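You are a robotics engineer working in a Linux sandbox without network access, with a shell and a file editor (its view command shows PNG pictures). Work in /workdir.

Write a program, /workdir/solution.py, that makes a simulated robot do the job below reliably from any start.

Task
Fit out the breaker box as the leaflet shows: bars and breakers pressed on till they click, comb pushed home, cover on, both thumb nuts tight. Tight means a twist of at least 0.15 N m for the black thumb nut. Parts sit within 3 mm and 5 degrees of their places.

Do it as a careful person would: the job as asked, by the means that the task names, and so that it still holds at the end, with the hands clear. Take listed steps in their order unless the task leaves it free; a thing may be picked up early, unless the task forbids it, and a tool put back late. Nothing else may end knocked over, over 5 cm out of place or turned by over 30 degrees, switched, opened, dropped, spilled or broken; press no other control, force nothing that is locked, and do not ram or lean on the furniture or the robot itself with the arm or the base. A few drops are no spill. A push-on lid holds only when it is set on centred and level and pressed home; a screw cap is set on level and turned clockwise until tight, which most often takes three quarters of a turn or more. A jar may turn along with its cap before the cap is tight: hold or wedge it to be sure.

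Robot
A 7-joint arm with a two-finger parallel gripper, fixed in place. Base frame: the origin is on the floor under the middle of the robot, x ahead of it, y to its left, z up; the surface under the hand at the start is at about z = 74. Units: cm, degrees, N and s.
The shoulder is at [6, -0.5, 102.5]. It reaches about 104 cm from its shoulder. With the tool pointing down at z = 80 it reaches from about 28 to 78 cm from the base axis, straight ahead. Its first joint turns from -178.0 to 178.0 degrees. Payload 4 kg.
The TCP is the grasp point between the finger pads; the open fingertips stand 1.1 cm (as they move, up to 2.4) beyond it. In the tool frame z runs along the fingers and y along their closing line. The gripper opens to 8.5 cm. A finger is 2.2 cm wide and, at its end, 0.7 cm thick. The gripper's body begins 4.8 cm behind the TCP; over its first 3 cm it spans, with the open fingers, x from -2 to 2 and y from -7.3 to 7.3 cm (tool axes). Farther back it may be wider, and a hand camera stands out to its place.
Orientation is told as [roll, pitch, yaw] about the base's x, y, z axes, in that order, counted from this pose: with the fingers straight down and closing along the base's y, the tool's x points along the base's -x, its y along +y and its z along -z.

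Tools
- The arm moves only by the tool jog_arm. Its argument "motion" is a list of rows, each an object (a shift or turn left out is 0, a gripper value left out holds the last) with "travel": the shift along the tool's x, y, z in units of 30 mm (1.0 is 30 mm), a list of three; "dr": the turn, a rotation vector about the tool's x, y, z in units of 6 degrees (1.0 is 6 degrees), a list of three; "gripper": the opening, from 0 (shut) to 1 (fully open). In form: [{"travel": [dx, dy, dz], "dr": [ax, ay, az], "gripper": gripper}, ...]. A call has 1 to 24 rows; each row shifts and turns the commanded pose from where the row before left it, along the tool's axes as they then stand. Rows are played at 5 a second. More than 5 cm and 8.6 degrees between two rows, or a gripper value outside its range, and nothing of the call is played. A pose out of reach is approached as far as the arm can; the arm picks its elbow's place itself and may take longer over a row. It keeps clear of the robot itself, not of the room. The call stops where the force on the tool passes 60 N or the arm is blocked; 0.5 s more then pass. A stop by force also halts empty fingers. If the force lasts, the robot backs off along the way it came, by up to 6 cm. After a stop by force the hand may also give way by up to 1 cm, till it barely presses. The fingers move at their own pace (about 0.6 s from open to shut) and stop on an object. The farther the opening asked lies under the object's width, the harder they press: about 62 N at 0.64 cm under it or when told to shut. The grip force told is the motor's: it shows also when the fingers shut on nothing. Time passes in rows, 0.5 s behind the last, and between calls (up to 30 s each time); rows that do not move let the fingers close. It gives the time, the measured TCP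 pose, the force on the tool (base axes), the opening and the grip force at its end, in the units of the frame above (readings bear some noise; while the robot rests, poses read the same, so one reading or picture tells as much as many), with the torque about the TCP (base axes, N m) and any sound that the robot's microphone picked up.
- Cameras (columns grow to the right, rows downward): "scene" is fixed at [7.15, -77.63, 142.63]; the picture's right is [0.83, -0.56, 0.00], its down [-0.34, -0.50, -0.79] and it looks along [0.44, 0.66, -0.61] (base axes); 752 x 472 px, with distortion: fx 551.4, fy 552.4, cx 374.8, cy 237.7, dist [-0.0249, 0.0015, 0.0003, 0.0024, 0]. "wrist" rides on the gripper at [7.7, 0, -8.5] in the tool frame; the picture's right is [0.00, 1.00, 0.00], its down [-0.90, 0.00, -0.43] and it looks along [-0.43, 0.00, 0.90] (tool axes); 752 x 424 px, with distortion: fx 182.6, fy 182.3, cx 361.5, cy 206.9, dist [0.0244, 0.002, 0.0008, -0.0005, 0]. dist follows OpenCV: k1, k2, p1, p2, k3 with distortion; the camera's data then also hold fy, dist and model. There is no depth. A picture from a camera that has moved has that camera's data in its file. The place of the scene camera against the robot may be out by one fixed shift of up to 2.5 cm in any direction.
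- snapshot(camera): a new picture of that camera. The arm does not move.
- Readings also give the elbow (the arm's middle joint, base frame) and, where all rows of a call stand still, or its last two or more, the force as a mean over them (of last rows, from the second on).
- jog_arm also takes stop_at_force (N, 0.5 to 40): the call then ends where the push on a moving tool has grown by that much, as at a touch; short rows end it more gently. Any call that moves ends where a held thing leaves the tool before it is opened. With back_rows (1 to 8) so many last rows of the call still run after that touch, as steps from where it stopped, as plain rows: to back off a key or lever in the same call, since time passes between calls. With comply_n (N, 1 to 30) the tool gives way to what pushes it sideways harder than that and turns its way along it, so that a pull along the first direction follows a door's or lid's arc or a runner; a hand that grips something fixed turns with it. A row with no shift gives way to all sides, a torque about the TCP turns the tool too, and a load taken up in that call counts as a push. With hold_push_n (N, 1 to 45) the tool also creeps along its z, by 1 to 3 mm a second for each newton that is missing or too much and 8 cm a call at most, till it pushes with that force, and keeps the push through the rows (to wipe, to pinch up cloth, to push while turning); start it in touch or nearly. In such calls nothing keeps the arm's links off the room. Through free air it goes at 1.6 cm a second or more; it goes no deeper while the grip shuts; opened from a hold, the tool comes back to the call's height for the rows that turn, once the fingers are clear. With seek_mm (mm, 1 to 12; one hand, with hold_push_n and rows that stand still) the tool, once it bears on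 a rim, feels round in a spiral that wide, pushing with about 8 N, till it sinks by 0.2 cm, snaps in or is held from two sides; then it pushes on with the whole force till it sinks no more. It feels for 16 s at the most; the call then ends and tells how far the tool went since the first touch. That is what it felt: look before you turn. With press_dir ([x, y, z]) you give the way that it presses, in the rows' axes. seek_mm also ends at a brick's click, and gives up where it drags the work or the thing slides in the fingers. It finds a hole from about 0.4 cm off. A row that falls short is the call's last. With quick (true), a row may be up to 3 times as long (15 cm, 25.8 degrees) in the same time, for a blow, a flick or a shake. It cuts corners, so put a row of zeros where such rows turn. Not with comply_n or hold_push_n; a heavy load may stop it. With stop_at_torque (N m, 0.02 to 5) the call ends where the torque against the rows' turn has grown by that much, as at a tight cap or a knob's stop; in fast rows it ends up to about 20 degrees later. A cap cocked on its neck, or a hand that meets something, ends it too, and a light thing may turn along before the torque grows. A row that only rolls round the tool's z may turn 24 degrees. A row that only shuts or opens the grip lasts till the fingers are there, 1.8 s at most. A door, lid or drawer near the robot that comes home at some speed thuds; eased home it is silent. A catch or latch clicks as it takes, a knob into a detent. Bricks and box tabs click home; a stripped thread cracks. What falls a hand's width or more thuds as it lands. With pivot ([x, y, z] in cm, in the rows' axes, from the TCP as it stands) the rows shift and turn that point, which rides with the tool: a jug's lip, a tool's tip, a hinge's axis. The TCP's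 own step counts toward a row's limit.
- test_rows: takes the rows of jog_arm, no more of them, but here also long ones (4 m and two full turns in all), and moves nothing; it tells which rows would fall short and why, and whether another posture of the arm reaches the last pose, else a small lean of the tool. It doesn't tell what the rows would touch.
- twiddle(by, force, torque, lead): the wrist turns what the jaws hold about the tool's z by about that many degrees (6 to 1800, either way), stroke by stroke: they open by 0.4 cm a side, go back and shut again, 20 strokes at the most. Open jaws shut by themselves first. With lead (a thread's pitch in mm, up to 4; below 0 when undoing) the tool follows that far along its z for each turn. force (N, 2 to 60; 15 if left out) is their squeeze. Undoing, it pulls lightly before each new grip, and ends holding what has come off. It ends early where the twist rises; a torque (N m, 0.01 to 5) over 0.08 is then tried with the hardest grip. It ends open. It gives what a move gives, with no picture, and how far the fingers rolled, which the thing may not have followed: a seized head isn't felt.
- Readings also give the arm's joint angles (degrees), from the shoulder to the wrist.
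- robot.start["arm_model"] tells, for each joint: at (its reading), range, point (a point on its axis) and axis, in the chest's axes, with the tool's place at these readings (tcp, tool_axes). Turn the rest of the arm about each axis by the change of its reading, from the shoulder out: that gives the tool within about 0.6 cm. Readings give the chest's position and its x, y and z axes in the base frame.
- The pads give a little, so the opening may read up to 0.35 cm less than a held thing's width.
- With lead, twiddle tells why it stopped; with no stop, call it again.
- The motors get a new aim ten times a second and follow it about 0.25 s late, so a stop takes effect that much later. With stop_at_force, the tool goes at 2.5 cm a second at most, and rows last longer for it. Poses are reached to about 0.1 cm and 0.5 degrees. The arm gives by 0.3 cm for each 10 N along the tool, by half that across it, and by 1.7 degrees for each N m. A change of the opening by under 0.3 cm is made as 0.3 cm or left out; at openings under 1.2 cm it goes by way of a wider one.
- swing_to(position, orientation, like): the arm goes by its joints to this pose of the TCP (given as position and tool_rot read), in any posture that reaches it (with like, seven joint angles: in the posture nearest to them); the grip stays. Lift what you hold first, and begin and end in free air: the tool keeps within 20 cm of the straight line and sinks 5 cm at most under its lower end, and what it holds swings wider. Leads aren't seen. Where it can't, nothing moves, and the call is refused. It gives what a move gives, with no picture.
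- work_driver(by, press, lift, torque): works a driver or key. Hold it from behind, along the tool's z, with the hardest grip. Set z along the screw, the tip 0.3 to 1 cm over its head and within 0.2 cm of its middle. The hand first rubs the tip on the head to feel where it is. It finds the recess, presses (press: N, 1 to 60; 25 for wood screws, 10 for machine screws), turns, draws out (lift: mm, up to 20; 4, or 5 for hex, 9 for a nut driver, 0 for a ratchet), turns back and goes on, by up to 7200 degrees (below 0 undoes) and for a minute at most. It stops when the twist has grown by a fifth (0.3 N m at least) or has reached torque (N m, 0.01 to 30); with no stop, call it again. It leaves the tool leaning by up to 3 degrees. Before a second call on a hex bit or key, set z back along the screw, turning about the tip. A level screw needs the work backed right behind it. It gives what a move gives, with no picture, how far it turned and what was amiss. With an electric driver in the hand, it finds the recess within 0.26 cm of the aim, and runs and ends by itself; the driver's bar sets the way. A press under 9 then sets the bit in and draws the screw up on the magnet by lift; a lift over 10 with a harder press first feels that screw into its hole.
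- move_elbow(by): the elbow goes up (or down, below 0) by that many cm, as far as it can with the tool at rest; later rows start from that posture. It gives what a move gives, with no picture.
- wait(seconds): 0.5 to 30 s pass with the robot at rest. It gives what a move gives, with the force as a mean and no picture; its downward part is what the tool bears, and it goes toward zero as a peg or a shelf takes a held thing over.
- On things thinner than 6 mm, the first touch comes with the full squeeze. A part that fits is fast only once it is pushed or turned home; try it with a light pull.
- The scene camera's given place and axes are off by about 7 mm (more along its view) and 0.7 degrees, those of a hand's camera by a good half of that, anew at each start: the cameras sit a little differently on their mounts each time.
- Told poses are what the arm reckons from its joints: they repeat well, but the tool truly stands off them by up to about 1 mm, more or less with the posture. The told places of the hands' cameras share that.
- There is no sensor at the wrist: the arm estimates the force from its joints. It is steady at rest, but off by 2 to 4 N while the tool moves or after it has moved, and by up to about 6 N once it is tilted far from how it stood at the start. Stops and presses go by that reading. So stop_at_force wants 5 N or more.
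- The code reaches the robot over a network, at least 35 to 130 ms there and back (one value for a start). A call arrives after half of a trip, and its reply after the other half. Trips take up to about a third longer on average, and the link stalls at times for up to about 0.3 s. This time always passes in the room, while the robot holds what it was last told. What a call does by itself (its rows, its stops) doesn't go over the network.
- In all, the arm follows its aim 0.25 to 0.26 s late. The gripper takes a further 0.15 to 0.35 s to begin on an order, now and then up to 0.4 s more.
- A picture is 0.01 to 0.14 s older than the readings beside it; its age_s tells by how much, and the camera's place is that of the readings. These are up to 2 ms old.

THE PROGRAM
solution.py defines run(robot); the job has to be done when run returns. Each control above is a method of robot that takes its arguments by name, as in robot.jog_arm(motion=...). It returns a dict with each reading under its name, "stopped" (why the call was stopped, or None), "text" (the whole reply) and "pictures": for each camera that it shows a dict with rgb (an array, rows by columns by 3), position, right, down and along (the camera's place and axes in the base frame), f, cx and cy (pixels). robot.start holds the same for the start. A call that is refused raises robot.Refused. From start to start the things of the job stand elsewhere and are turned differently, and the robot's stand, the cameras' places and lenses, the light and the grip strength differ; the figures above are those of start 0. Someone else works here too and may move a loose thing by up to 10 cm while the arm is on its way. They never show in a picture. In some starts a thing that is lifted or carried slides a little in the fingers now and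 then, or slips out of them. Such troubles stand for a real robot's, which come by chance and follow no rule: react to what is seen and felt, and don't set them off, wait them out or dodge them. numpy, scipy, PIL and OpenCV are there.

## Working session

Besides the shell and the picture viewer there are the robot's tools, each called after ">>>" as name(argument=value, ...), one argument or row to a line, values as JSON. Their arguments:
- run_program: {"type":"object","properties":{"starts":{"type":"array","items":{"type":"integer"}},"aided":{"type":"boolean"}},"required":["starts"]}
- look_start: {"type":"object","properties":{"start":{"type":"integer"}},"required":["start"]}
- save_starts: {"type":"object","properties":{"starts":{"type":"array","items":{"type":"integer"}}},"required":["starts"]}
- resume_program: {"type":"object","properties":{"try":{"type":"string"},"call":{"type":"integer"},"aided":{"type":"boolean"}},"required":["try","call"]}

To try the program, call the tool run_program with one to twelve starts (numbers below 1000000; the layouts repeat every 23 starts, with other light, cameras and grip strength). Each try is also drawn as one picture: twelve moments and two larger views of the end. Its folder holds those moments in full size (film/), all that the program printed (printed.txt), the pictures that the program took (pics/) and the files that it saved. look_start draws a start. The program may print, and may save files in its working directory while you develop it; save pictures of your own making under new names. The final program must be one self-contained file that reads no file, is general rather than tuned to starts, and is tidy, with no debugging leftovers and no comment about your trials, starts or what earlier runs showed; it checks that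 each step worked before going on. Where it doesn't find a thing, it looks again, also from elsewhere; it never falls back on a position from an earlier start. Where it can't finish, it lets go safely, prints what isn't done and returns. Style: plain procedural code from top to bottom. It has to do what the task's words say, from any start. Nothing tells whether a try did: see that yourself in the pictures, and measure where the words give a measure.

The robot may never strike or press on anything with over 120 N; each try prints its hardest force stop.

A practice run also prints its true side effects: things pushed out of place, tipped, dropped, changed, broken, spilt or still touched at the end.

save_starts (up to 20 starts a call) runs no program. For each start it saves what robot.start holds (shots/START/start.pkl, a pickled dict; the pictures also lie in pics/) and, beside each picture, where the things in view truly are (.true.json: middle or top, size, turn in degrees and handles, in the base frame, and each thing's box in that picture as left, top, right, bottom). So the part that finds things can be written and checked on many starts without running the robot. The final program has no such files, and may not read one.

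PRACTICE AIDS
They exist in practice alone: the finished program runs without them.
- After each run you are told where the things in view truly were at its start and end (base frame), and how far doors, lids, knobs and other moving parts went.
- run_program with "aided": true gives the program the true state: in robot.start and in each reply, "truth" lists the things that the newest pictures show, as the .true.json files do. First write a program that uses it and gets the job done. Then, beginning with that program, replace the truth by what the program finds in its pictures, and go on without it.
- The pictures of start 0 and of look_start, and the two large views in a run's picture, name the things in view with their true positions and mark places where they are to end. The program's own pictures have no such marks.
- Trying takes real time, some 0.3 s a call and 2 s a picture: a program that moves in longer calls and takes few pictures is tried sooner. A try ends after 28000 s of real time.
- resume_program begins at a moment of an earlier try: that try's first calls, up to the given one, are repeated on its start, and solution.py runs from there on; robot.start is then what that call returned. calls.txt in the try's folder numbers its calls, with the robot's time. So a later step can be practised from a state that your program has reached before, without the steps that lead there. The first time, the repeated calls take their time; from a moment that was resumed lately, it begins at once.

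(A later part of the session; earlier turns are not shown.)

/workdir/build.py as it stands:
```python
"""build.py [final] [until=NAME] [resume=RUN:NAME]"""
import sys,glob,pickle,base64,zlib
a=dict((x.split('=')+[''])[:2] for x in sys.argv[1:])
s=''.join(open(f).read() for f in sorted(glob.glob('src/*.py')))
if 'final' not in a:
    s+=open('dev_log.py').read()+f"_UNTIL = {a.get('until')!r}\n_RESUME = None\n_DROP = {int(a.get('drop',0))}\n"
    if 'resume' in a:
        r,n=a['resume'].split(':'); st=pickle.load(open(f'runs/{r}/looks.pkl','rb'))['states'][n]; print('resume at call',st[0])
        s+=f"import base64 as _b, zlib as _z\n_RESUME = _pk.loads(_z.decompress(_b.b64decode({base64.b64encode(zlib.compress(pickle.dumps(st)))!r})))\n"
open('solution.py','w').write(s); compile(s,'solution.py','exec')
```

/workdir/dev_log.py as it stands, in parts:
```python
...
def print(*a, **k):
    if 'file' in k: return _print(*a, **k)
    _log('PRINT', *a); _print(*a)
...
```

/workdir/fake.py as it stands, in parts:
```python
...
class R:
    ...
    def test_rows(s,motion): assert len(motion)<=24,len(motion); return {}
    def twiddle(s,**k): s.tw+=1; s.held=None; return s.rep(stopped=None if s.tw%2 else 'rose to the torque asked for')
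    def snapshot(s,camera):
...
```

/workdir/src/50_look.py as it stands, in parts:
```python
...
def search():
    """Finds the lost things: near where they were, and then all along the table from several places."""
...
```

```bash
cd /workdir && export OMP_NUM_THREADS=1 OPENBLAS_NUM_THREADS=1; sed -i "s/None if s.tw%2 else/None if s.tw%4==1 else/" fake.py; python build.py && timeout 560 python fake.py 24 | tail -5; grep -E "PRINT|Trace|Error|END|FAKE" /tmp/fk/log.txt | head; tail -5 /tmp/fk/log.txt | cut -c1-160; python build.py drop=1
```

```text
 466   494 END real 167 cpu 167
 454   482 twiddle {'by': 1080, 'lead': 1, 'torque': 0.3} rose to the torque asked for None None [73.65979450014638, -18.473537565558757, 82.74136367001873] [0.
 459   488 look#62 True base q0.62/587 d[0.18 -0.03 0.00 /0.0 0.0 0.3] 
 460   489 lower 0.00 F 0 0 0 xy 0.00 0.00
 463   491 twiddle {'by': 1080, 'lead': 1, 'torque': 0.3} rose to the torque asked for None None [60.831542327255306, 0.7493901847166482, 82.74116174728803] [0.
 466   494 END real 167 cpu 167
```

>>> run_program(
  starts=[2,4,7,8,11,12,16,17,18,22],
  aided=true,
)

```text
start 2: the program ran to its end; ended at 2101 s after 1462 calls; force stops 0; side effects: cu stove is still touched; picture: runs/031_start2/film.png
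truly, at the start (base frame, cm): breaker box base middle [53.5, 1.0, 77.8], turned -90.0 degrees; orange comb busbar middle [58.2, 36.5, 74.8], turned -86.0 degrees; breaker box cover middle [51.4, -38.7, 76.7], turned -86.0 degrees; red main switch middle [57.1, 17.2, 77.5], turned -88.0 degrees; earth leakage unit middle [57.1, 24.6, 77.5], turned -85.0 degrees; white breaker middle [44.8, 29.5, 77.5], turned -91.0 degrees; grey breaker middle [45.9, 16.9, 77.5], turned -93.0 degrees; grey breaker middle [47.1, 34.3, 77.5], turned -72.0 degrees; black breaker middle [45.7, 22.7, 77.5], turned -89.0 degrees; blue neutral bar middle [46.0, 44.1, 74.7], turned -108.0 degrees; green earth bar middle [54.8, 48.7, 74.7], turned 16.0 degrees; black thumb nut middle [44.3, -16.4, 74.7], turned 40.0 degrees; black thumb nut middle [39.0, -0.1, 74.7], turned 177.0 degrees; leaflet middle [72.6, -44.0, 87.3], turned 90.0 degrees; leaflet middle [72.4, 1.0, 87.3], turned -90.0 degrees
truly, at the end (base frame, cm): breaker box base middle [53.5, 1.0, 77.8], turned -90.0 degrees; orange comb busbar middle [59.1, 36.9, 74.8], turned -86.0 degrees; breaker box cover middle [44.8, -35.7, 76.7], turned -74.0 degrees; red main switch middle [53.5, 6.5, 78.3], turned -90.0 degrees; earth leakage unit middle [53.5, 2.8, 78.3], turned -90.0 degrees; white breaker middle [50.1, -54.7, 74.9], turned -70.0 degrees; grey breaker middle [53.4, -6.2, 78.3], turned -93.0 degrees; grey breaker middle [53.4, -3.6, 78.3], turned -90.0 degrees; black breaker middle [44.7, -13.7, 95.9], turned 163.0 degrees; blue neutral bar middle [59.7, 5.4, 76.3], turned 90.0 degrees; green earth bar middle [59.6, -2.6, 76.3], turned 90.0 degrees; black thumb nut middle [45.7, -15.1, 74.7], turned 59.0 degrees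; black thumb nut middle [39.0, -0.1, 74.7], turned 177.0 degrees; leaflet middle [72.4, 1.0, 87.3], turned -90.0 degrees
Trying again: it slipped out of the fingers
Trying again: it slipped out of the fingers
Trying again: it slipped out of the fingers
Trying again: it slipped out of the fingers
Trying again: it slipped out of the fingers
Trying again: it slipped out of the fingers
Trying again: it slipped out of the fingers
Trying again: it slipped out of the fingers
Trying again: the fingers missed the comb
Trying again: the fingers missed the comb
Trying again: the fingers missed the comb
Trying again: the fingers missed the comb
Trying again: the fingers missed the comb
Trying again: the fingers missed the comb
Trying again: the fingers missed the comb
Trying again: the fingers missed the comb
Trying again: the fingers missed the comb
Trying again: the fingers missed the comb
Trying again: the fingers missed the comb
Trying again: the fingers missed the cover
Trying again: the fingers missed the cover
Trying again: the fingers missed the cover
Trying again: the fingers missed the cover
Trying again: the fingers missed the cover
Trying again: the fingers missed the cover
Trying again: the fingers missed the cover
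Trying again: the fingers missed the cover
Trying again: the fingers missed the cover
Trying again: the fingers missed the cover
Trying again: the fingers missed the cover
Trying again: the fingers missed the first nut
Trying again: the fingers missed the first nut
Trying again: the fingers missed the first nut
Trying again: the fingers missed the first nut
Trying again: the fingers missed the first nut
Trying again: the fingers missed the first nut
Trying again: the fingers missed the first nut
Trying again: the fingers missed the first nut
Trying again: the fingers missed the first nut
Trying again: the fingers missed the second nut
Trying again: the fingers missed the second nut
Trying again: the fingers missed the second nut
Trying again: the fingers missed the second nut
Trying again: the fingers missed the second nut
Trying again: the fingers missed the second nut
Trying again: the fingers missed the second nut
Trying again: the fingers missed the second nut
Trying again: the fingers missed the second nut
Trying again: the fingers missed the second nut
Trying again: the fingers missed the second nut
Trying again: the fingers missed the second nut

start 4: the program ran to its end; ended at 2683 s after 1406 calls; force stops 0; side effects: cu neutral on the floor; picture: runs/031_start4/film.png
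truly, at the start (base frame, cm): breaker box base middle [67.2, -8.4, 77.8], turned -89.0 degrees; orange comb busbar middle [72.1, 30.3, 74.8], turned 90.0 degrees; breaker box cover middle [65.8, -45.7, 76.7], turned 81.0 degrees; red main switch middle [72.1, 8.7, 77.5], turned -98.0 degrees; earth leakage unit middle [72.3, 14.7, 77.5], turned -86.0 degrees; white breaker middle [59.6, 18.2, 77.5], turned -78.0 degrees; grey breaker middle [60.2, 7.1, 77.5], turned -84.0 degrees; grey breaker middle [60.6, 23.8, 77.5], turned -83.0 degrees; black breaker middle [61.6, 11.8, 77.5], turned -95.0 degrees; blue neutral bar middle [58.0, 37.5, 74.7], turned -161.0 degrees; green earth bar middle [63.8, 34.3, 75.1], turned -100.0 degrees; black thumb nut middle [64.2, -28.5, 74.7], turned -118.0 degrees; black thumb nut middle [69.7, -27.0, 74.7], turned -118.0 degrees
truly, at the end (base frame, cm): breaker box base middle [67.2, -8.4, 77.8], turned -89.0 degrees; orange comb busbar middle [65.7, 34.0, 74.8], turned 15.0 degrees; breaker box cover middle [64.4, -8.7, 80.6], turned -129.0 degrees; red main switch middle [70.3, 5.3, 76.8], turned 91.0 degrees; earth leakage unit middle [59.2, 45.2, 75.8], turned -52.0 degrees; white breaker middle [67.3, -23.0, 77.5], turned -75.0 degrees; grey breaker middle [67.3, -15.1, 76.2], turned -45.0 degrees; grey breaker middle [60.6, 22.5, 74.9], turned 144.0 degrees; black breaker middle [71.9, 10.1, 77.6], turned 89.0 degrees; green earth bar middle [73.5, -11.8, 76.3], turned 91.0 degrees; black thumb nut middle [64.2, -28.5, 74.7], turned -118.0 degrees; leaflet middle [87.6, 36.0, 87.3], turned 90.0 degrees
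ing again: the place for the white breaker was not free
Trying again: the place for the white breaker was not free
Trying again: the place for the white breaker was not free
Trying again: the place for the white breaker was not free
Trying again: the place for the white breaker was not free
Trying again: the place for the white breaker was not free
Trying again: the place for the white breaker was not free
Trying again: the place for the white breaker was not free
Trying again: the place for the white breaker was not free
Trying again: the place for the white breaker was not free
Trying again: the place for the white breaker was not free
Trying again: the place for the white breaker was not free
Trying again: it slipped out of the fingers
Trying again: it slipped out of the fingers
Trying again: the fingers missed the comb
Trying again: it slipped out of the fingers
Trying again: something stands over the seat
Trying again: the place for the black breaker was not free
Trying again: the place for the black breaker was not free
Trying again: the place for the black breaker was not free
Trying again: the place for the black breaker was not free
Trying again: the place for the black breaker was not free
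Trying again: the place for the black breaker was not free
Trying again: the place for the black breaker was not free
Trying again: the place for the black breaker was not free
Trying again: something stands over the seat
Trying again: the place for the black breaker was not free
Trying again: the place for the black breaker was not free
Trying again: the place for the black breaker was not free
Trying again: the place for the black breaker was not free
Trying again: the place for the black breaker was not free
Trying again: the place for the black breaker was not free
Trying again: the place for the black breaker was not free
Trying again: the place for the black breaker was not free
Trying again: the place for the black breaker was not free
Trying again: the place for the black breaker was not free
Trying again: the place for the black breaker was not free
Trying again: the place for the black breaker was not free
Trying again: the place for the black breaker was not free
Trying again: the place for the black breaker was not free
Trying again: the place for the black breaker was not free
Trying again: the place for the black breaker was not free
Trying again: it slipped out of the fingers
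Stopped: not found: base, cover
Not done: cover, first nut, second nut

start 7: the program ran to its end; ended at 1330 s after 827 calls; force stops 0; side effects: cu cover is still touched; picture: runs/031_start7/film.png
truly, at the start (base frame, cm): breaker box base middle [60.5, 0.9, 77.8], turned 81.0 degrees; orange comb busbar middle [67.7, 34.4, 74.8], turned -97.0 degrees; breaker box cover middle [63.5, -30.0, 76.7], turned -90.0 degrees; red main switch middle [68.4, 18.1, 77.5], turned -87.0 degrees; earth leakage unit middle [68.5, 25.0, 77.5], turned -90.0 degrees; white breaker middle [55.0, 28.3, 77.5], turned -83.0 degrees; grey breaker middle [57.1, 18.1, 77.5], turned -75.0 degrees; grey breaker middle [59.3, 33.9, 77.5], turned -71.0 degrees; black breaker middle [55.8, 23.7, 77.5], turned -81.0 degrees; blue neutral bar middle [62.0, 50.6, 74.7], turned 114.0 degrees; green earth bar middle [61.0, 41.3, 74.7], turned 167.0 degrees; black thumb nut middle [51.2, -14.8, 74.7], turned -114.0 degrees; black thumb nut middle [68.2, -15.6, 74.7], turned -85.0 degrees; leaflet middle [82.4, 1.0, 87.3], turned -90.0 degrees
truly, at the end (base frame, cm): breaker box base middle [60.5, 0.9, 77.8], turned 81.0 degrees; orange comb busbar middle [61.2, 11.2, 76.6], turned 78.0 degrees; breaker box cover middle [60.6, 23.5, 80.8], turned 180.0 degrees; red main switch middle [69.8, 12.8, 77.0], turned 81.0 degrees; earth leakage unit middle [57.3, 42.2, 76.9], turned 177.0 degrees; white breaker middle [60.6, 1.8, 78.3], turned 81.0 degrees; grey breaker middle [60.9, 3.7, 78.3], turned 81.0 degrees; grey breaker middle [51.5, 40.6, 74.9], turned 73.0 degrees; black breaker middle [59.2, 16.6, 74.9], turned 92.0 degrees; blue neutral bar middle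 [53.7, -2.6, 76.3], turned 81.0 degrees; green earth bar middle [54.9, 5.3, 76.3], turned -99.0 degrees; black thumb nut middle [51.2, -14.8, 74.7], turned -114.0 degrees; black thumb nut middle [68.2, -15.6, 74.7], turned -85.0 degrees; leaflet middle [82.6, 0.9, 87.3], turned -90.0 degrees; leaflet middle [82.6, 46.0, 87.3], turned 90.0 degrees; brown back panel middle [107.0, 20.7, 82.5], turned 180.0 degrees
Trying again: it slipped out of the fingers
Trying again: it slipped out of the fingers
Trying again: it slipped out of the fingers
Trying again: it slipped out of the fingers
Trying again: it slipped out of the fingers
Trying again: it slipped out of the fingers
Trying again: it slipped out of the fingers
Trying again: it slipped out of the fingers
Trying again: it slipped out of the fingers
Trying again: the cover did not go over the studs
Trying again: the place for the cover was not free
Trying again: the place for the cover was not free
Trying again: the place for the cover was not free
Trying again: the place for the cover was not free
Trying again: the place for the cover was not free
Trying again: the place for the cover was not free
Trying again: the place for the cover was not free
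Trying again: the place for the cover was not free
Trying again: the place for the cover was not free
Trying again: the place for the cover was not free
Trying again: the place for the cover was not free
Trying again: the place for the cover was not free
Trying again: the place for the cover was not free
Trying again: the place for the cover was not free
Trying again: the place for the cover was not free
Trying again: the place for the cover was not free
Trying again: the place for the cover was not free
Trying again: the place for the cover was not free
Trying again: the place for the cover was not free
Trying again: the place for the cover was not free
Trying again: the place for the cover was not free
Trying again: the place for the cover was not free
Trying again: the place for the cover was not free
Trying again: the place for the cover was not free
Trying again: the place for the cover was not free
Trying again: the place for the cover was not free
Trying again: the place for the cover was not free
Trying again: the place for the cover was not free
Trying again: the place for the cover was not free
Trying again: the place for the cover was not free
Trying again: the place for the cover was not free
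Trying again: the place for the cover was not free
Trying again: the place for the cover was not free
Trying again: the place for the cover was not free
The hand is not clear: the place for the cover was not free

start 8: the program ran to its end; ended at 1672 s after 895 calls; force stops 0; side effects: cu light on the floor; cu nut0 on the floor; picture: runs/031_start8/film.png
truly, at the start (base frame, cm): breaker box base middle [68.5, 1.0, 77.8], turned -90.0 degrees; orange comb busbar middle [61.8, 49.6, 74.8], turned -93.0 degrees; breaker box cover middle [66.3, -33.8, 76.7], turned -95.0 degrees; red main switch middle [71.9, 18.0, 77.5], turned -95.0 degrees; earth leakage unit middle [71.8, 26.5, 77.5], turned -95.0 degrees; white breaker middle [60.4, 26.8, 77.5], turned -102.0 degrees; grey breaker middle [59.5, 18.0, 77.5], turned -82.0 degrees; grey breaker middle [60.7, 36.1, 77.5], turned -76.0 degrees; black breaker middle [59.9, 22.2, 77.5], turned -93.0 degrees; blue neutral bar middle [56.0, 46.5, 74.7], turned -122.0 degrees; green earth bar middle [69.7, 40.1, 74.7], turned -10.0 degrees; black thumb nut middle [56.8, 10.3, 74.7], turned 165.0 degrees; black thumb nut middle [71.3, -15.5, 74.7], turned 109.0 degrees
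truly, at the end (base frame, cm): breaker box base middle [68.5, 1.0, 77.8], turned -90.0 degrees; orange comb busbar middle [63.0, 14.5, 75.0], turned -5.0 degrees; breaker box cover middle [68.4, 1.0, 78.5], turned -90.0 degrees; red main switch middle [68.5, 6.6, 78.3], turned -90.0 degrees; earth leakage unit middle [68.5, 2.9, 78.3], turned -90.0 degrees; white breaker middle [-35.6, 70.0, 0.9], turned -2.0 degrees; grey breaker middle [68.5, -1.8, 78.3], turned -90.0 degrees; grey breaker middle [68.5, -3.6, 78.3], turned -90.0 degrees; black breaker middle [68.5, -5.5, 78.3], turned -90.0 degrees; black thumb nut middle [71.3, -15.5, 74.7], turned 109.0 degrees; leaflet middle [87.6, -44.0, 87.3], turned 90.0 degrees
Trying again: it slipped out of the fingers
Trying again: it slipped out of the fingers
Trying again: it slipped out of the fingers
Trying again: it slipped out of the fingers
Trying again: it slipped out of the fingers
Trying again: it slipped out of the fingers
Trying again: it slipped out of the fingers
Trying again: it slipped out of the fingers
Trying again: it slipped out of the fingers
Trying again: it slipped out of the fingers
Trying again: it slipped out of the fingers
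Trying again: it slipped out of the fingers
Trying again: it slipped out of the fingers
Stopped: not found: base
Not done: first nut, second nut

start 11: the program ran to its end; ended at 1050 s after 521 calls; force stops 0; side effects: cu stove on the floor; picture: runs/031_start11/film.png
truly, at the start (base frame, cm): breaker box base middle [68.3, 0.4, 77.8], turned -90.0 degrees; orange comb busbar middle [71.1, 40.5, 74.8], turned 96.0 degrees; breaker box cover middle [68.5, -30.0, 76.7], turned -90.0 degrees; red main switch middle [72.5, 17.1, 75.8], turned -130.0 degrees; earth leakage unit middle [71.6, 28.1, 75.8], turned 134.0 degrees; white breaker middle [61.8, 27.3, 77.5], turned -80.0 degrees; grey breaker middle [61.8, 17.4, 77.5], turned -99.0 degrees; grey breaker middle [59.9, 34.9, 77.5], turned -100.0 degrees; black breaker middle [62.0, 22.5, 77.5], turned -90.0 degrees; blue neutral bar middle [58.6, 47.8, 74.7], turned 113.0 degrees; green earth bar middle [65.4, 44.3, 75.1], turned -83.0 degrees; black thumb nut middle [57.4, -24.2, 74.7], turned -2.0 degrees; black thumb nut middle [55.7, -4.2, 74.7], turned -167.0 degrees
truly, at the end (base frame, cm): breaker box base middle [68.3, 0.4, 77.8], turned -90.0 degrees; orange comb busbar middle [71.1, 40.5, 74.8], turned 96.0 degrees; breaker box cover middle [67.7, -33.0, 76.7], turned -90.0 degrees; red main switch middle [72.9, 16.8, 75.8], turned -133.0 degrees; earth leakage unit middle [68.5, 28.2, 76.7], turned -43.0 degrees; white breaker middle [60.7, 32.1, 74.9], turned -13.0 degrees; grey breaker middle [61.4, 19.4, 74.9], turned 70.0 degrees; grey breaker middle [58.9, 40.5, 74.9], turned 79.0 degrees; blue neutral bar middle [64.1, 14.7, 74.7], turned -16.0 degrees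; green earth bar middle [74.5, -3.0, 76.3], turned -89.0 degrees; black thumb nut middle [74.7, -9.2, 81.1], turned 120.0 degrees; black thumb nut middle [78.1, -18.8, 75.0], turned -74.0 degrees; leaflet middle [88.7, 2.2, 87.3], turned -90.0 degrees; leaflet middle [87.6, -44.0, 87.3], turned 90.0 degrees
Trying again: it slipped out of the fingers
Trying again: it slipped out of the fingers
Trying again: it slipped out of the fingers
Trying again: it slipped out of the fingers
Trying again: it slipped out of the fingers
Trying again: it slipped out of the fingers
Trying again: it slipped out of the fingers

start 12: the program ran to its end; ended at 2310 s after 1306 calls; force stops 0; side effects: cu comb on the floor; cu nut0 on the floor; cu cover is still touched; picture: runs/031_start12/film.png
truly, at the start (base frame, cm): breaker box base middle [57.1, -0.2, 77.8], turned -90.0 degrees; orange comb busbar middle [52.5, 43.0, 74.8], turned 1.0 degrees; breaker box cover middle [55.5, -34.3, 76.7], turned -92.0 degrees; red main switch middle [62.0, 16.9, 77.5], turned -87.0 degrees; earth leakage unit middle [61.9, 24.5, 77.5], turned -88.0 degrees; white breaker middle [53.1, 29.4, 77.5], turned -85.0 degrees; grey breaker middle [51.4, 14.6, 77.5], turned -106.0 degrees; grey breaker middle [54.2, 34.7, 77.5], turned -86.0 degrees; black breaker middle [50.1, 20.0, 77.5], turned -83.0 degrees; blue neutral bar middle [53.6, 54.4, 74.7], turned -176.0 degrees; green earth bar middle [62.6, 47.4, 74.7], turned -73.0 degrees; black thumb nut middle [45.5, 4.3, 74.7], turned 53.0 degrees; black thumb nut middle [53.4, -18.6, 74.7], turned 69.0 degrees; leaflet middle [78.6, 1.5, 87.3], turned -91.0 degrees
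truly, at the end (base frame, cm): breaker box base middle [50.5, 48.5, 77.8], turned -126.0 degrees; breaker box cover middle [55.6, 21.9, 78.4], turned -75.0 degrees; red main switch middle [56.2, 53.8, 77.4], turned -122.0 degrees; earth leakage unit middle [66.0, 57.4, 75.8], turned -13.0 degrees; grey breaker middle [63.0, 40.6, 74.9], turned -45.0 degrees; grey breaker middle [59.3, 31.2, 74.9], turned 25.0 degrees; black breaker middle [58.5, 59.8, 77.5], turned -157.0 degrees; blue neutral bar middle [58.1, 48.4, 76.3], turned -126.0 degrees; green earth bar middle [53.4, 42.0, 76.3], turned 54.0 degrees; black thumb nut middle [-32.8, -101.2, 1.2], turned -87.0 degrees; black thumb nut middle [53.4, -18.6, 74.7], turned 69.0 degrees; leaflet middle [78.6, 1.5, 87.3], turned -91.0 degrees; leaflet middle [78.5, 46.0, 87.3], turned 88.0 degrees; notched end panel middle [102.0, 24.7, 82.5], turned 180.0 degrees; brown back panel middle [102.0, 20.7, 82.5], turned 180.0 degrees; notched end panel middle [102.0, 28.7, 82.5], turned -180.0 degrees
in: the place for the second grey breaker was not free
Trying again: the place for the second grey breaker was not free
Trying again: the place for the second grey breaker was not free
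Trying again: the place for the second grey breaker was not free
Trying again: the place for the second grey breaker was not free
Trying again: the place for the second grey breaker was not free
Trying again: the place for the second grey breaker was not free
Trying again: the place for the second grey breaker was not free
Trying again: the place for the second grey breaker was not free
Trying again: it slipped out of the fingers
Trying again: it slipped out of the fingers
Trying again: it slipped out of the fingers
Trying again: the cover did not go over the studs
Trying again: the place for the cover was not free
Trying again: the place for the cover was not free
Trying again: the place for the cover was not free
Trying again: the place for the cover was not free
Trying again: the place for the cover was not free
Trying again: the place for the cover was not free
Trying again: the place for the cover was not free
Trying again: the place for the cover was not free
Trying again: the place for the cover was not free
Trying again: the place for the cover was not free
Trying again: the place for the cover was not free
Trying again: the place for the cover was not free
Trying again: the place for the cover was not free
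Trying again: the place for the cover was not free
Trying again: the place for the cover was not free
Trying again: the place for the cover was not free
Trying again: the place for the cover was not free
Trying again: the place for the cover was not free
Trying again: the place for the cover was not free
Trying again: the place for the cover was not free
Trying again: the place for the cover was not free
Trying again: the place for the cover was not free
Trying again: the place for the cover was not free
Trying again: the place for the cover was not free
Trying again: the place for the cover was not free
Trying again: the place for the cover was not free
Trying again: the place for the cover was not free
Trying again: the place for the cover was not free
Trying again: the place for the cover was not free
Trying again: the place for the cover was not free
Trying again: the place for the cover was not free
Trying again: the place for the cover was not free
Trying again: the place for the cover was not free
The hand is not clear: the place for the cover was not free

start 16: the program ran to its end; ended at 1660 s after 921 calls; force stops 0; side effects: cu earth on the floor; picture: runs/031_start16/film.png
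truly, at the start (base frame, cm): breaker box base middle [68.5, -9.0, 77.8], turned -90.0 degrees; orange comb busbar middle [71.9, 28.5, 74.8], turned 104.0 degrees; breaker box cover middle [66.3, -40.4, 76.7], turned -78.0 degrees; red main switch middle [71.6, 11.5, 77.5], turned -92.0 degrees; earth leakage unit middle [63.1, 36.0, 75.8], turned -149.0 degrees; white breaker middle [66.3, 19.2, 77.5], turned -89.0 degrees; grey breaker middle [67.4, 5.7, 77.5], turned -90.0 degrees; grey breaker middle [62.0, 23.5, 77.5], turned -90.0 degrees; black breaker middle [60.1, 9.8, 77.5], turned -96.0 degrees; blue neutral bar middle [67.6, 41.4, 74.7], turned 16.0 degrees; green earth bar middle [57.9, 17.4, 74.7], turned -97.0 degrees; black thumb nut middle [61.3, -24.4, 74.7], turned 116.0 degrees; black thumb nut middle [71.4, -23.5, 74.7], turned 124.0 degrees; leaflet middle [87.4, -9.0, 87.3], turned -90.0 degrees
truly, at the end (base frame, cm): breaker box base middle [67.7, -8.9, 77.8], turned -90.0 degrees; orange comb busbar middle [72.0, 22.7, 75.0], turned 119.0 degrees; breaker box cover middle [67.9, -8.8, 80.1], turned -92.0 degrees; red main switch middle [67.7, 14.6, 77.5], turned 92.0 degrees; earth leakage unit middle [71.9, 10.0, 77.5], turned 105.0 degrees; white breaker middle [66.3, 19.2, 77.5], turned -89.0 degrees; grey breaker middle [65.0, 3.5, 76.2], turned -90.0 degrees; grey breaker middle [67.0, 50.5, 74.9], turned -105.0 degrees; black breaker middle [67.7, -15.4, 78.3], turned -90.0 degrees; blue neutral bar middle [73.9, -4.4, 76.3], turned -90.0 degrees; black thumb nut middle [61.3, -24.4, 74.7], turned 116.0 degrees; leaflet middle [87.6, 36.0, 87.3], turned 90.0 degrees
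Trying again: it slipped out of the fingers
Trying again: it slipped out of the fingers
Trying again: it slipped out of the fingers
Trying again: it slipped out of the fingers
Trying again: the place for the earth leakage unit was not free
Trying again: the place for the earth leakage unit was not free
Trying again: the place for the earth leakage unit was not free
Trying again: the place for the earth leakage unit was not free
Trying again: the place for the earth leakage unit was not free
Trying again: the place for the earth leakage unit was not free
Trying again: the place for the earth leakage unit was not free
Trying again: the place for the earth leakage unit was not free
Trying again: the place for the earth leakage unit was not free
Trying again: the place for the earth leakage unit was not free
Trying again: the place for the earth leakage unit was not free
Trying again: the place for the earth leakage unit was not free
Trying again: the place for the earth leakage unit was not free
Trying again: the place for the earth leakage unit was not free
Trying again: the place for the earth leakage unit was not free
Trying again: the place for the earth leakage unit was not free
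Trying again: the place for the earth leakage unit was not free
Trying again: the place for the earth leakage unit was not free
Trying again: the place for the earth leakage unit was not free
Trying again: the place for the earth leakage unit was not free
Trying again: the place for the earth leakage unit was not free
Trying again: the place for the earth leakage unit was not free
Trying again: the place for the earth leakage unit was not free
Trying again: the place for the earth leakage unit was not free
Trying again: the place for the earth leakage unit was not free
Trying again: the place for the earth leakage unit was not free
Trying again: the place for the earth leakage unit was not free
Trying again: the place for the earth leakage unit was not free
Trying again: the place for the earth leakage unit was not free
Trying again: it slipped out of the fingers
Trying again: it slipped out of the fingers
Trying again: it slipped out of the fingers
Trying again: it slipped out of the fingers
Trying again: the fingers missed the cover
Stopped: not found: base
Not done: first nut, second nut

start 17: the program ran to its end; ended at 1924 s after 987 calls; force stops 0; side effects: none; picture: runs/031_start17/film.png
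truly, at the start (base frame, cm): breaker box base middle [58.2, -5.6, 77.8], turned -90.0 degrees; orange comb busbar middle [62.6, 35.8, 74.8], turned -105.0 degrees; breaker box cover middle [58.5, -35.0, 76.7], turned -90.0 degrees; red main switch middle [53.2, 45.6, 75.8], turned 84.0 degrees; earth leakage unit middle [60.9, 17.2, 75.8], turned 140.0 degrees; white breaker middle [51.8, 22.1, 77.5], turned -77.0 degrees; grey breaker middle [51.0, 12.0, 77.5], turned -73.0 degrees; grey breaker middle [53.6, 29.5, 77.5], turned -103.0 degrees; black breaker middle [50.5, 16.8, 77.5], turned -84.0 degrees; blue neutral bar middle [47.1, 35.9, 74.7], turned -100.0 degrees; green earth bar middle [52.7, 36.1, 75.1], turned -117.0 degrees; black thumb nut middle [46.7, -26.6, 74.7], turned -25.0 degrees; black thumb nut middle [47.3, -13.5, 74.7], turned 180.0 degrees; leaflet middle [77.6, -49.0, 87.3], turned 90.0 degrees; leaflet middle [77.4, -4.0, 87.3], turned -90.0 degrees
truly, at the end (base frame, cm): breaker box base middle [58.2, -5.6, 77.8], turned -90.0 degrees; orange comb busbar middle [69.0, 33.5, 75.3], turned -117.0 degrees; breaker box cover middle [58.3, -5.4, 79.1], turned -90.0 degrees; red main switch middle [69.8, 48.5, 76.1], turned -8.0 degrees; earth leakage unit middle [58.2, -3.7, 78.3], turned -90.0 degrees; white breaker middle [54.2, 55.8, 74.9], turned -61.0 degrees; grey breaker middle [52.0, 9.2, 75.6], turned -80.0 degrees; grey breaker middle [54.5, 23.7, 74.9], turned 113.0 degrees; black breaker middle [58.2, -12.0, 78.3], turned -90.0 degrees; black thumb nut middle [46.7, -26.6, 74.7], turned -25.0 degrees; black thumb nut middle [59.9, 3.8, 81.2], turned 28.0 degrees; leaflet middle [77.6, -49.0, 87.3], turned 90.0 degrees
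Trying again: it slipped out of the fingers
Trying again: it slipped out of the fingers
Trying again: it slipped out of the fingers
Trying again: it slipped out of the fingers
Trying again: it slipped out of the fingers
Trying again: it slipped out of the fingers
Trying again: it slipped out of the fingers
Trying again: it slipped out of the fingers
Trying again: it slipped out of the fingers
Trying again: it slipped out of the fingers
Trying again: it slipped out of the fingers
Stopped: not found: base
Not done: first nut, second nut

start 18: the program ran to its end; ended at 1582 s after 795 calls; force stops 0; side effects: none; picture: runs/031_start18/film.png
truly, at the start (base frame, cm): breaker box base middle [58.5, 1.0, 77.8], turned -90.0 degrees; orange comb busbar middle [64.0, 42.3, 74.8], turned -82.0 degrees; breaker box cover middle [56.0, -37.9, 76.7], turned -90.0 degrees; red main switch middle [62.2, 16.7, 77.5], turned -84.0 degrees; earth leakage unit middle [62.3, 23.0, 77.5], turned -99.0 degrees; white breaker middle [55.5, 28.7, 77.5], turned -95.0 degrees; grey breaker middle [50.9, 15.9, 77.5], turned -76.0 degrees; grey breaker middle [53.1, 33.4, 77.5], turned -91.0 degrees; black breaker middle [51.1, 23.9, 77.5], turned -96.0 degrees; blue neutral bar middle [53.2, 53.5, 74.7], turned 82.0 degrees; green earth bar middle [55.0, 38.5, 74.7], turned 145.0 degrees; black thumb nut middle [51.9, -18.7, 74.7], turned -32.0 degrees; black thumb nut middle [46.8, 6.8, 74.7], turned 130.0 degrees; leaflet middle [77.4, 1.0, 87.3], turned -90.0 degrees
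truly, at the end (base frame, cm): breaker box base middle [58.5, 1.0, 77.8], turned -90.0 degrees; breaker box cover middle [58.5, 1.1, 79.5], turned -90.0 degrees; red main switch middle [58.5, 6.5, 78.3], turned -90.0 degrees; earth leakage unit middle [58.5, 2.8, 78.3], turned -90.0 degrees; white breaker middle [58.5, 0.1, 78.3], turned -90.0 degrees; grey breaker middle [58.5, -3.6, 78.3], turned -90.0 degrees; grey breaker middle [57.1, 13.6, 76.0], turned 90.0 degrees; black breaker middle [64.2, 28.0, 74.9], turned 9.0 degrees; black thumb nut middle [56.1, 26.4, 74.7], turned -17.0 degrees; black thumb nut middle [45.4, 4.9, 74.7], turned 179.0 degrees; leaflet middle [77.6, -44.0, 87.3], turned 90.0 degrees
Trying again: it slipped out of the fingers
Trying again: it slipped out of the fingers
Trying again: it slipped out of the fingers
Trying again: it slipped out of the fingers
Trying again: it slipped out of the fingers
Trying again: it slipped out of the fingers
Trying again: it slipped out of the fingers
Trying again: it slipped out of the fingers
Trying again: it slipped out of the fingers
Trying again: it slipped out of the fingers
Trying again: it slipped out of the fingers
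Stopped: not found: base
Not done: first nut, second nut

start 22: the program ran to its end; ended at 2067 s after 1117 calls; force stops 0; side effects: none; picture: runs/031_start22/film.png
truly, at the start (base frame, cm): breaker box base middle [58.5, -9.0, 77.8], turned -90.0 degrees; orange comb busbar middle [53.2, 44.2, 74.8], turned -43.0 degrees; breaker box cover middle [58.5, -40.0, 76.7], turned -90.0 degrees; red main switch middle [62.0, 8.7, 77.5], turned -79.0 degrees; earth leakage unit middle [61.2, 22.3, 75.8], turned 126.0 degrees; white breaker middle [51.1, 19.9, 77.5], turned -85.0 degrees; grey breaker middle [51.3, 8.1, 77.5], turned -97.0 degrees; grey breaker middle [49.6, 24.1, 77.5], turned -95.0 degrees; black breaker middle [51.6, 13.2, 77.5], turned -89.0 degrees; blue neutral bar middle [48.9, 30.2, 74.7], turned 160.0 degrees; green earth bar middle [63.6, 33.2, 74.7], turned 95.0 degrees; black thumb nut middle [44.3, -8.7, 74.7], turned 60.0 degrees; black thumb nut middle [54.9, -25.8, 74.7], turned -25.0 degrees; leaflet middle [77.6, 36.0, 87.3], turned 90.0 degrees
truly, at the end (base frame, cm): breaker box base middle [58.5, -9.0, 77.8], turned -90.0 degrees; orange comb busbar middle [57.8, 45.5, 75.0], turned -178.0 degrees; breaker box cover middle [58.5, -8.9, 78.5], turned -90.0 degrees; red main switch middle [58.5, -3.5, 78.3], turned -90.0 degrees; earth leakage unit middle [63.4, 31.9, 77.3], turned 57.0 degrees; white breaker middle [56.0, 40.1, 74.9], turned 55.0 degrees; grey breaker middle [50.8, 5.5, 74.9], turned 107.0 degrees; grey breaker middle [58.5, -13.6, 78.3], turned -90.0 degrees; black breaker middle [58.5, -15.5, 78.3], turned -90.0 degrees; blue neutral bar middle [64.7, -4.5, 76.3], turned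 90.0 degrees; black thumb nut middle [64.9, -18.7, 81.1], turned -151.0 degrees; black thumb nut middle [60.9, -31.8, 75.2], turned -146.0 degrees; leaflet middle [77.4, -9.0, 87.3], turned -90.0 degrees; leaflet middle [77.6, -54.0, 87.3], turned 90.0 degrees; black top ring middle [101.0, -24.0, 74.8], turned 90.0 degrees
Trying again: it slipped out of the fingers
Trying again: it slipped out of the fingers
Trying again: it slipped out of the fingers
Trying again: it slipped out of the fingers
Trying again: it slipped out of the fingers
Trying again: it slipped out of the fingers
Trying again: the fingers missed the comb
Trying again: it slipped out of the fingers
Trying again: it slipped out of the fingers
Trying again: the place for the comb was not free
Trying again: the place for the comb was not free
Trying again: it slipped out of the fingers
Trying again: the place for the black breaker was not free
Trying again: the place for the black breaker was not free
Trying again: it slipped out of the fingers
Trying again: the fingers missed the cover
Trying again: it slipped out of the fingers
Trying again: it slipped out of the fingers
```

```bash
cd /workdir && cat > drops.py <<'E'
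import glob,re,sys
for f in sorted(glob.glob(f'runs/{sys.argv[1]}_start*/log.txt'),key=lambda f:int(f.split('start')[1][:-8])):
    L=open(f).read().split('\n'); print('##',f[5:-8])
    for i,l in enumerate(L):
        m=re.search(r'DROP (.*?) \[(.*?)\]',l)
        if not m: continue
        n=m.group(1); p=[round(float(x)) for x in m.group(2).split(',')]; end=next((j for j in range(i+1,len(L)) if '=====' in L[j] or 'END' in L[j]),len(L)); seg=L[i+1:end]
        sc=next((x for x in seg if 'scan#' in x and n in x),''); t=re.search(r'scan#(\S+).*\{(.*)\}',sc)
        fi=next((x.split(n)[1].split(' up')[0] for x in seg if ' find '+n in x),''); k=next((j for j,x in enumerate(seg) if ' find '+n in x),0); fa=seg[k+1].split(n)[1].split(' up')[0] if k+1<len(seg) and 'fallen '+n in seg[k+1] else ''
        out=next((x.split('GAVE UP')[1].replace(n,'').strip()[:30] for x in seg if 'GAVE UP' in x),'ok')
        print(n.replace('breaker','').replace('earth leakage unit','elu')[:11].ljust(11),*p,'S' if 'slow' in l else '-',t and t.group(1),t and t.group(2).replace('(','').replace(')','').replace(',',''),'|',fi[:6],fa,'|',out)
E
python drops.py 031
```

```text
## 031_start2
blue bar    51 44 87 - 15:3 51.1 46.7 74.7: 90 |  q0.89  | ok
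green bar   51 49 82 S 25:3 42.3 46.1 75.1: 180 |  q0.69  | ok
main switch 54 6 90 - 37:3 53.6 4.9 77.1: 90 |  q0.00  q0.85 53.6 4.8 77.1 | ok
elu         54 2 90 - 47:3 53.5 2.8 78.4: 0 |  q0.20  q0.89 53.4 2.7 78.5 | ok
white       53 0 82 - 56:3 44.4 -8.0 89.3: 13 44.5 0.0 89.3: 13 44.5 8.0 89.3: 13 |  q0.21  q0.27 61.3 12.5 78.2 | not found:
first grey  54 -3 89 S 83:3 53.4 -2.2 78.3: 0 |  q0.01  q0.51 54.4 -0.3 77.2 | no way to take the
second grey 54 -5 90 S 88:3 53.4 -4.1 78.3: 0 |  q0.07  q0.58 53.4 -2.3 78.4 | ok
black       54 -6 88 S 96:3 44.3 -13.9 90.0: 13 44.3 -5.9 90.0: 13 44.3 2.1 90.0: 13 |  q0.17  q0.23 52.6 -6.0 78.2 | not found:
## 031_start4
blue bar    60 41 84 S 16:3 51.2 75.6 1.1: 0 |  q0.00  q0.34 63.9 34.4 76.4 | not found:
green bar   74 -12 86 - 43:3 73.5 -11.8 76.4: 0 |  q0.00  q0.88 73.7 -11.8 76.5 | ok
main switch 67 -3 83 S 51:3 67.4 -12.7 77.1: 90 |  q0.00  q0.87 67.5 -12.7 77.1 | ok
elu         67 -7 83 S 63:3 59.9 -0.2 87.2: 6 59.8 -8.1 87.3: 6 59.9 -16.2 87.4: 6 |  q0.31  q0.34 57.3 -4.8 75.7 | not found: first grey breaker
white       65 15 86 - 191:3 67.2 15.8 74.9: 90 |  q0.94  | too many setbacks with the
second grey 68 -14 83 S 219:3 67.3 -15.0 76.2: 90 61.1 22.3 74.9: 90 |  q0.05  q0.26 62.5 -9.2 76.2 | too many setbacks with the
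comb        63 33 79 S 239:3 65.8 33.9 74.8: 0 |  q0.85  | second grey breaker too many s
black       61 19 86 S 250:3 61.8 17.3 76.0: 78 |  q0.51  q0.86 61.9 17.3 76.0 | too many setbacks with the
cover       65 -13 92 - 287:3 64.4 -8.7 80.6: 12 |  q0.21  q0.41 64.8 -8.9 77.6 | not found: base,
## 031_start7
blue bar    61 50 87 - 15:3 61.7 51.0 74.7: 90 |  q0.84  | ok
green bar   60 41 86 - 26:3 54.5 50.4 74.7: 90 |  q0.94  | ok
main switch 64 7 90 - 37:3 69.5 12.8 77.1: 84 |  q0.36  q0.71 69.4 12.9 77.0 | no way to take the
elu         66 19 90 - 41:3 57.3 42.2 76.9: 93 |  q0.00  q0.02 60.8 32.8 83.7 | not found: second grey breaker
white       60 5 90 - 78:3 60.9 3.3 78.3: 0 |  q0.32  q0.89 60.7 3.3 78.3 | ok
first grey  61 4 89 S 86:3 61.0 4.0 78.3: 0 51.5 40.6 74.9: 90 |  q0.14  q0.58 60.8 4.1 78.3 | ok
black       60 19 90 - 93:3 59.2 16.6 74.9: 90 |  q0.89  | no way to take the
comb        67 8 87 - 97:3 61.2 11.2 76.6: 176 |  q0.03  q0.65 61.1 10.7 76.1 | no way to take the
cover       67 -27 90 - 101:3 64.5 -30.7 76.9: 1 |  q0.79  | too many setbacks with the
## 031_start8
blue bar    65 2 87 - 15:3 55.2 12.3 74.7: 90 |  q0.70  | ok
green bar   69 49 80 S 27:3 69.7 46.8 74.7: 90 |  q0.87  | ok
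main switch 69 6 89 S 43:3 68.5 6.2 78.3: 0 |  q0.02  q0.90 68.7 6.2 78.3 | ok
elu         70 19 89 S 59:3 70.3 19.0 77.5: 0 |  q0.85  | ok
white       65 19 90 - 66:3 -35.6 70.0 0.9: 90 |  q0.14  q0.21 74.7 3.9 83.9 | not found:
first grey  69 -2 89 S 97:3 68.5 -2.1 78.3: 0 |  q0.00  q0.48 69.4 -0.2 77.1 | ok
second grey 69 -4 89 S 112:3 68.5 -4.0 78.3: 0 |  q0.00  q0.61 68.7 -4.0 78.3 | ok
black       60 22 90 - 119:3 65.3 26.5 74.9: 90 |  q0.88  | ok
comb        65 6 87 - 130:3 63.0 14.5 75.0: 90 |  q0.85  | no way to take the
cover       72 3 89 S 135:3  |  q0.06  q0.16 78.3 -10.4 82.5 | not found:
## 031_start11
blue bar    65 10 88 - 15:3 64.0 14.8 74.7: 90 |  q0.88  | not found: second grey breaker
second grey 62 18 90 - 20:3 62.2 21.8 76.2: 67 58.9 40.5 74.9: 90 |  q0.26  q0.28 61.4 25.2 79.7 | blue bar not found:
green bar   68 25 86 - 72:3 67.4 35.3 75.1: 0 |  q0.81  | ok
elu         69 29 86 - 83:3 67.3 26.0 77.5: 66 |  q0.33  q0.85 67.2 26.1 77.6 | no way to take the
second nut  66 -14 86 - 91:3 78.1 -18.8 75.0: 34 |  q0.01  q0.68 57.4 -24.1 74.7 | earth leakage unit no way to t
black       64 27 91 - 96:3 -9.6 -23.6 3.9: 90 |  q0.04  q0.06 56.6 35.6 77.6 | not found:
## 031_start12
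blue bar    55 51 82 - 17:3 55.9 50.1 74.7: 90 |  q0.93  | ok
green bar   55 49 86 - 26:3 56.4 47.7 74.7: 90 |  q0.84  | ok
main switch 57 5 90 - 41:3 58.1 7.5 78.6: 7 |  q0.00  q0.83 58.1 7.5 78.6 | ok
elu         57 2 82 - 50:3 49.2 9.5 89.2: 13 49.2 1.5 89.3: 13 49.3 -6.5 89.3: 13 |  q0.25  q0.35 47.7 6.5 75.8 | not found:
white       57 -2 82 S 82:3 49.6 -9.6 88.9: 13 49.6 -1.6 88.9: 13 49.6 6.4 89.0: 13 |  q0.01  q0.32 47.1 -5.7 74.5 | not found:
first grey  59 42 87 S 124:3 61.6 34.3 74.9: 90 61.2 58.9 77.5: 0 |  q0.55  q0.55 61.6 34.3 74.9 | not found: comb
second grey 59 35 85 S 167:3 62.7 40.3 74.9: 90 61.2 58.9 77.5: 0 |  q0.17  q0.33 53.7 41.3 82.0 | too many setbacks with the
cover       55 22 90 - 228:3 54.4 18.9 77.6: 5 |  q0.50  q0.92 54.4 18.9 77.6 | too many setbacks with the
## 031_start16
blue bar    67 51 82 - 18:3 67.2 52.2 74.7: 90 |  q0.87  | ok
green bar   57 44 86 S 28:3 77.9 48.3 0.7: 90 |  q0.00  q0.08 52.9 41.4 74.4 | not found:
main switch 69 0 90 - 54:3 72.4 6.8 76.8: 72 |  q0.36  q0.71 72.4 6.8 76.8 | not found: second grey breaker
elu         61 36 80 S 89:3 62.5 39.2 75.8: 90 |  q0.91  | too many setbacks with the
first grey  68 -12 82 - 126:3 65.1 3.4 76.2: 67 59.6 -19.7 89.2: 13 59.6 -11.7 89.2: 13 59.6 -3.8 89.2: 13 |  q0.16  q0.32 62.9 3.4 80.9 | not found:
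black       68 -16 85 S 153:3 67.7 -15.7 78.3: 0 |  q0.20  q0.88 67.8 -15.7 78.3 | ok
comb        69 19 87 - 160:3 72.0 22.7 75.0: 90 |  q0.83  | no way to take the
cover       72 -8 90 - 165:3 67.9 -8.8 80.1: 9 |  q0.12  q0.92 68.0 -8.8 80.1 | no way to take the
## 031_start17
blue bar    56 17 87 - 15:3 58.6 23.3 74.7: 90 |  q0.84  | ok
green bar   63 -5 86 - 30:3 62.2 -8.5 75.3: 90 |  q0.00  q0.87 62.2 -8.6 75.4 | ok
main switch 56 43 89 - 43:3 69.8 48.5 76.1: 90 |  q0.17  q0.25 69.0 47.7 75.4 | no way to take the
elu         61 11 80 S 55:3 61.7 13.9 75.8: 90 |  q0.88  | ok
white       58 -7 83 - 70:3 50.0 -14.5 88.7: 12 49.9 -6.6 88.7: 11 50.0 1.5 88.7: 12 |  q0.19  q0.25 47.5 -3.0 75.3 | not found:
black       58 -13 83 - 150:3 50.9 -21.2 87.3: 14 50.8 -13.3 87.5: 14 50.7 -5.4 87.6: 14 |  q0.14  q0.23 49.0 -18.2 76.6 | ok
cover       62 -9 86 S 188:3 58.2 -5.5 79.1: 3 |  q0.08  q0.26 58.3 -12.9 78.8 | not found:
first nut   56 3 88 - 215:3 59.9 3.8 81.2: 177 |  q0.40  q0.39 60.6 -0.3 76.5 | not found: base
## 031_start18
blue bar    55 51 86 - 15:3 55.1 51.5 74.7: 90 |  q0.90  | ok
green bar   56 41 79 S 27:3 56.0 41.4 74.7: 90 |  q0.77  | ok
main switch 59 6 85 S 37:3 58.5 6.2 78.3: 0 |  q0.00  q0.86 58.6 6.3 78.3 | ok
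elu         59 2 85 S 45:3 58.5 2.4 78.3: 0 |  q0.00  q0.85 58.5 2.5 78.4 | ok
white       59 -1 86 S 53:3 58.5 -0.3 78.3: 0 |  q0.16  q0.79 58.5 -0.2 78.3 | ok
first grey  58 2 90 - 60:3 57.1 13.6 76.0: 113 |  q0.10  q0.21 53.3 14.6 76.8 | not found:
second grey 59 -4 90 - 86:3 59.5 -6.2 78.6: 7 57.1 13.6 76.0: 113 |  q0.03  q0.46 59.6 -6.2 78.7 | ok
comb        52 -1 82 S 116:3 52.8 -0.8 76.8: 0 |  q0.02  q0.97 52.8 -0.8 76.8 | no way to take the
cover       62 1 86 S 121:3 58.5 1.1 79.5: 5 |  q0.08  q0.29 56.2 -5.0 77.6 | not found:
first nut   48 9 93 - 148:3 56.1 26.4 74.7: 0 45.4 4.9 74.7: 0 |  q0.85  | not found: base
## 031_start22
blue bar    56 31 88 - 15:3 58.5 44.0 74.7: 90 |  q0.88  | ok
green bar   60 34 86 - 26:3 60.1 28.7 74.7: 90 |  q0.81  | ok
main switch 59 -4 88 S 38:3 58.5 -3.9 78.3: 0 |  q0.00  q0.88 58.5 -3.9 78.3 | ok
elu         62 27 86 - 45:3 63.4 31.9 77.3: 167 |  q0.20  q0.31 63.8 33.6 75.1 | not found:
white       59 -11 83 - 73:3 49.9 -19.2 87.2: 14 49.8 -11.4 87.3: 10 49.9 -3.4 87.4: 10 |  q0.28  q0.26 64.4 -6.6 82.4 | not found:
black       62 -25 90 - 129:3 51.1 -22.4 76.0: 71 |  q0.58  q0.81 51.1 -22.4 76.1 | first grey breaker too many se
comb        56 47 86 - 141:3 59.4 51.2 74.8: 180 |  q0.67  | first grey breaker too many se
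second grey 56 21 90 - 161:3 50.8 4.6 75.9: 72 60.0 18.3 74.9: 90 |  q0.08  q0.49 59.6 18.8 75.8 | ok
cover       62 -25 90 - 199:3 59.4 -31.9 76.9: 1 |  q0.64  q0.85 59.3 -31.8 77.0 | ok
first nut   53 -28 86 - 211:3 60.9 -31.8 75.2: 90 |  q0.61  q0.72 60.8 -31.7 75.2 | no way to take the
second nut  59 -24 86 - 215:3 59.4 -24.5 74.7: 0 60.9 -31.8 75.2: 90 |  q0.86  | ok
```

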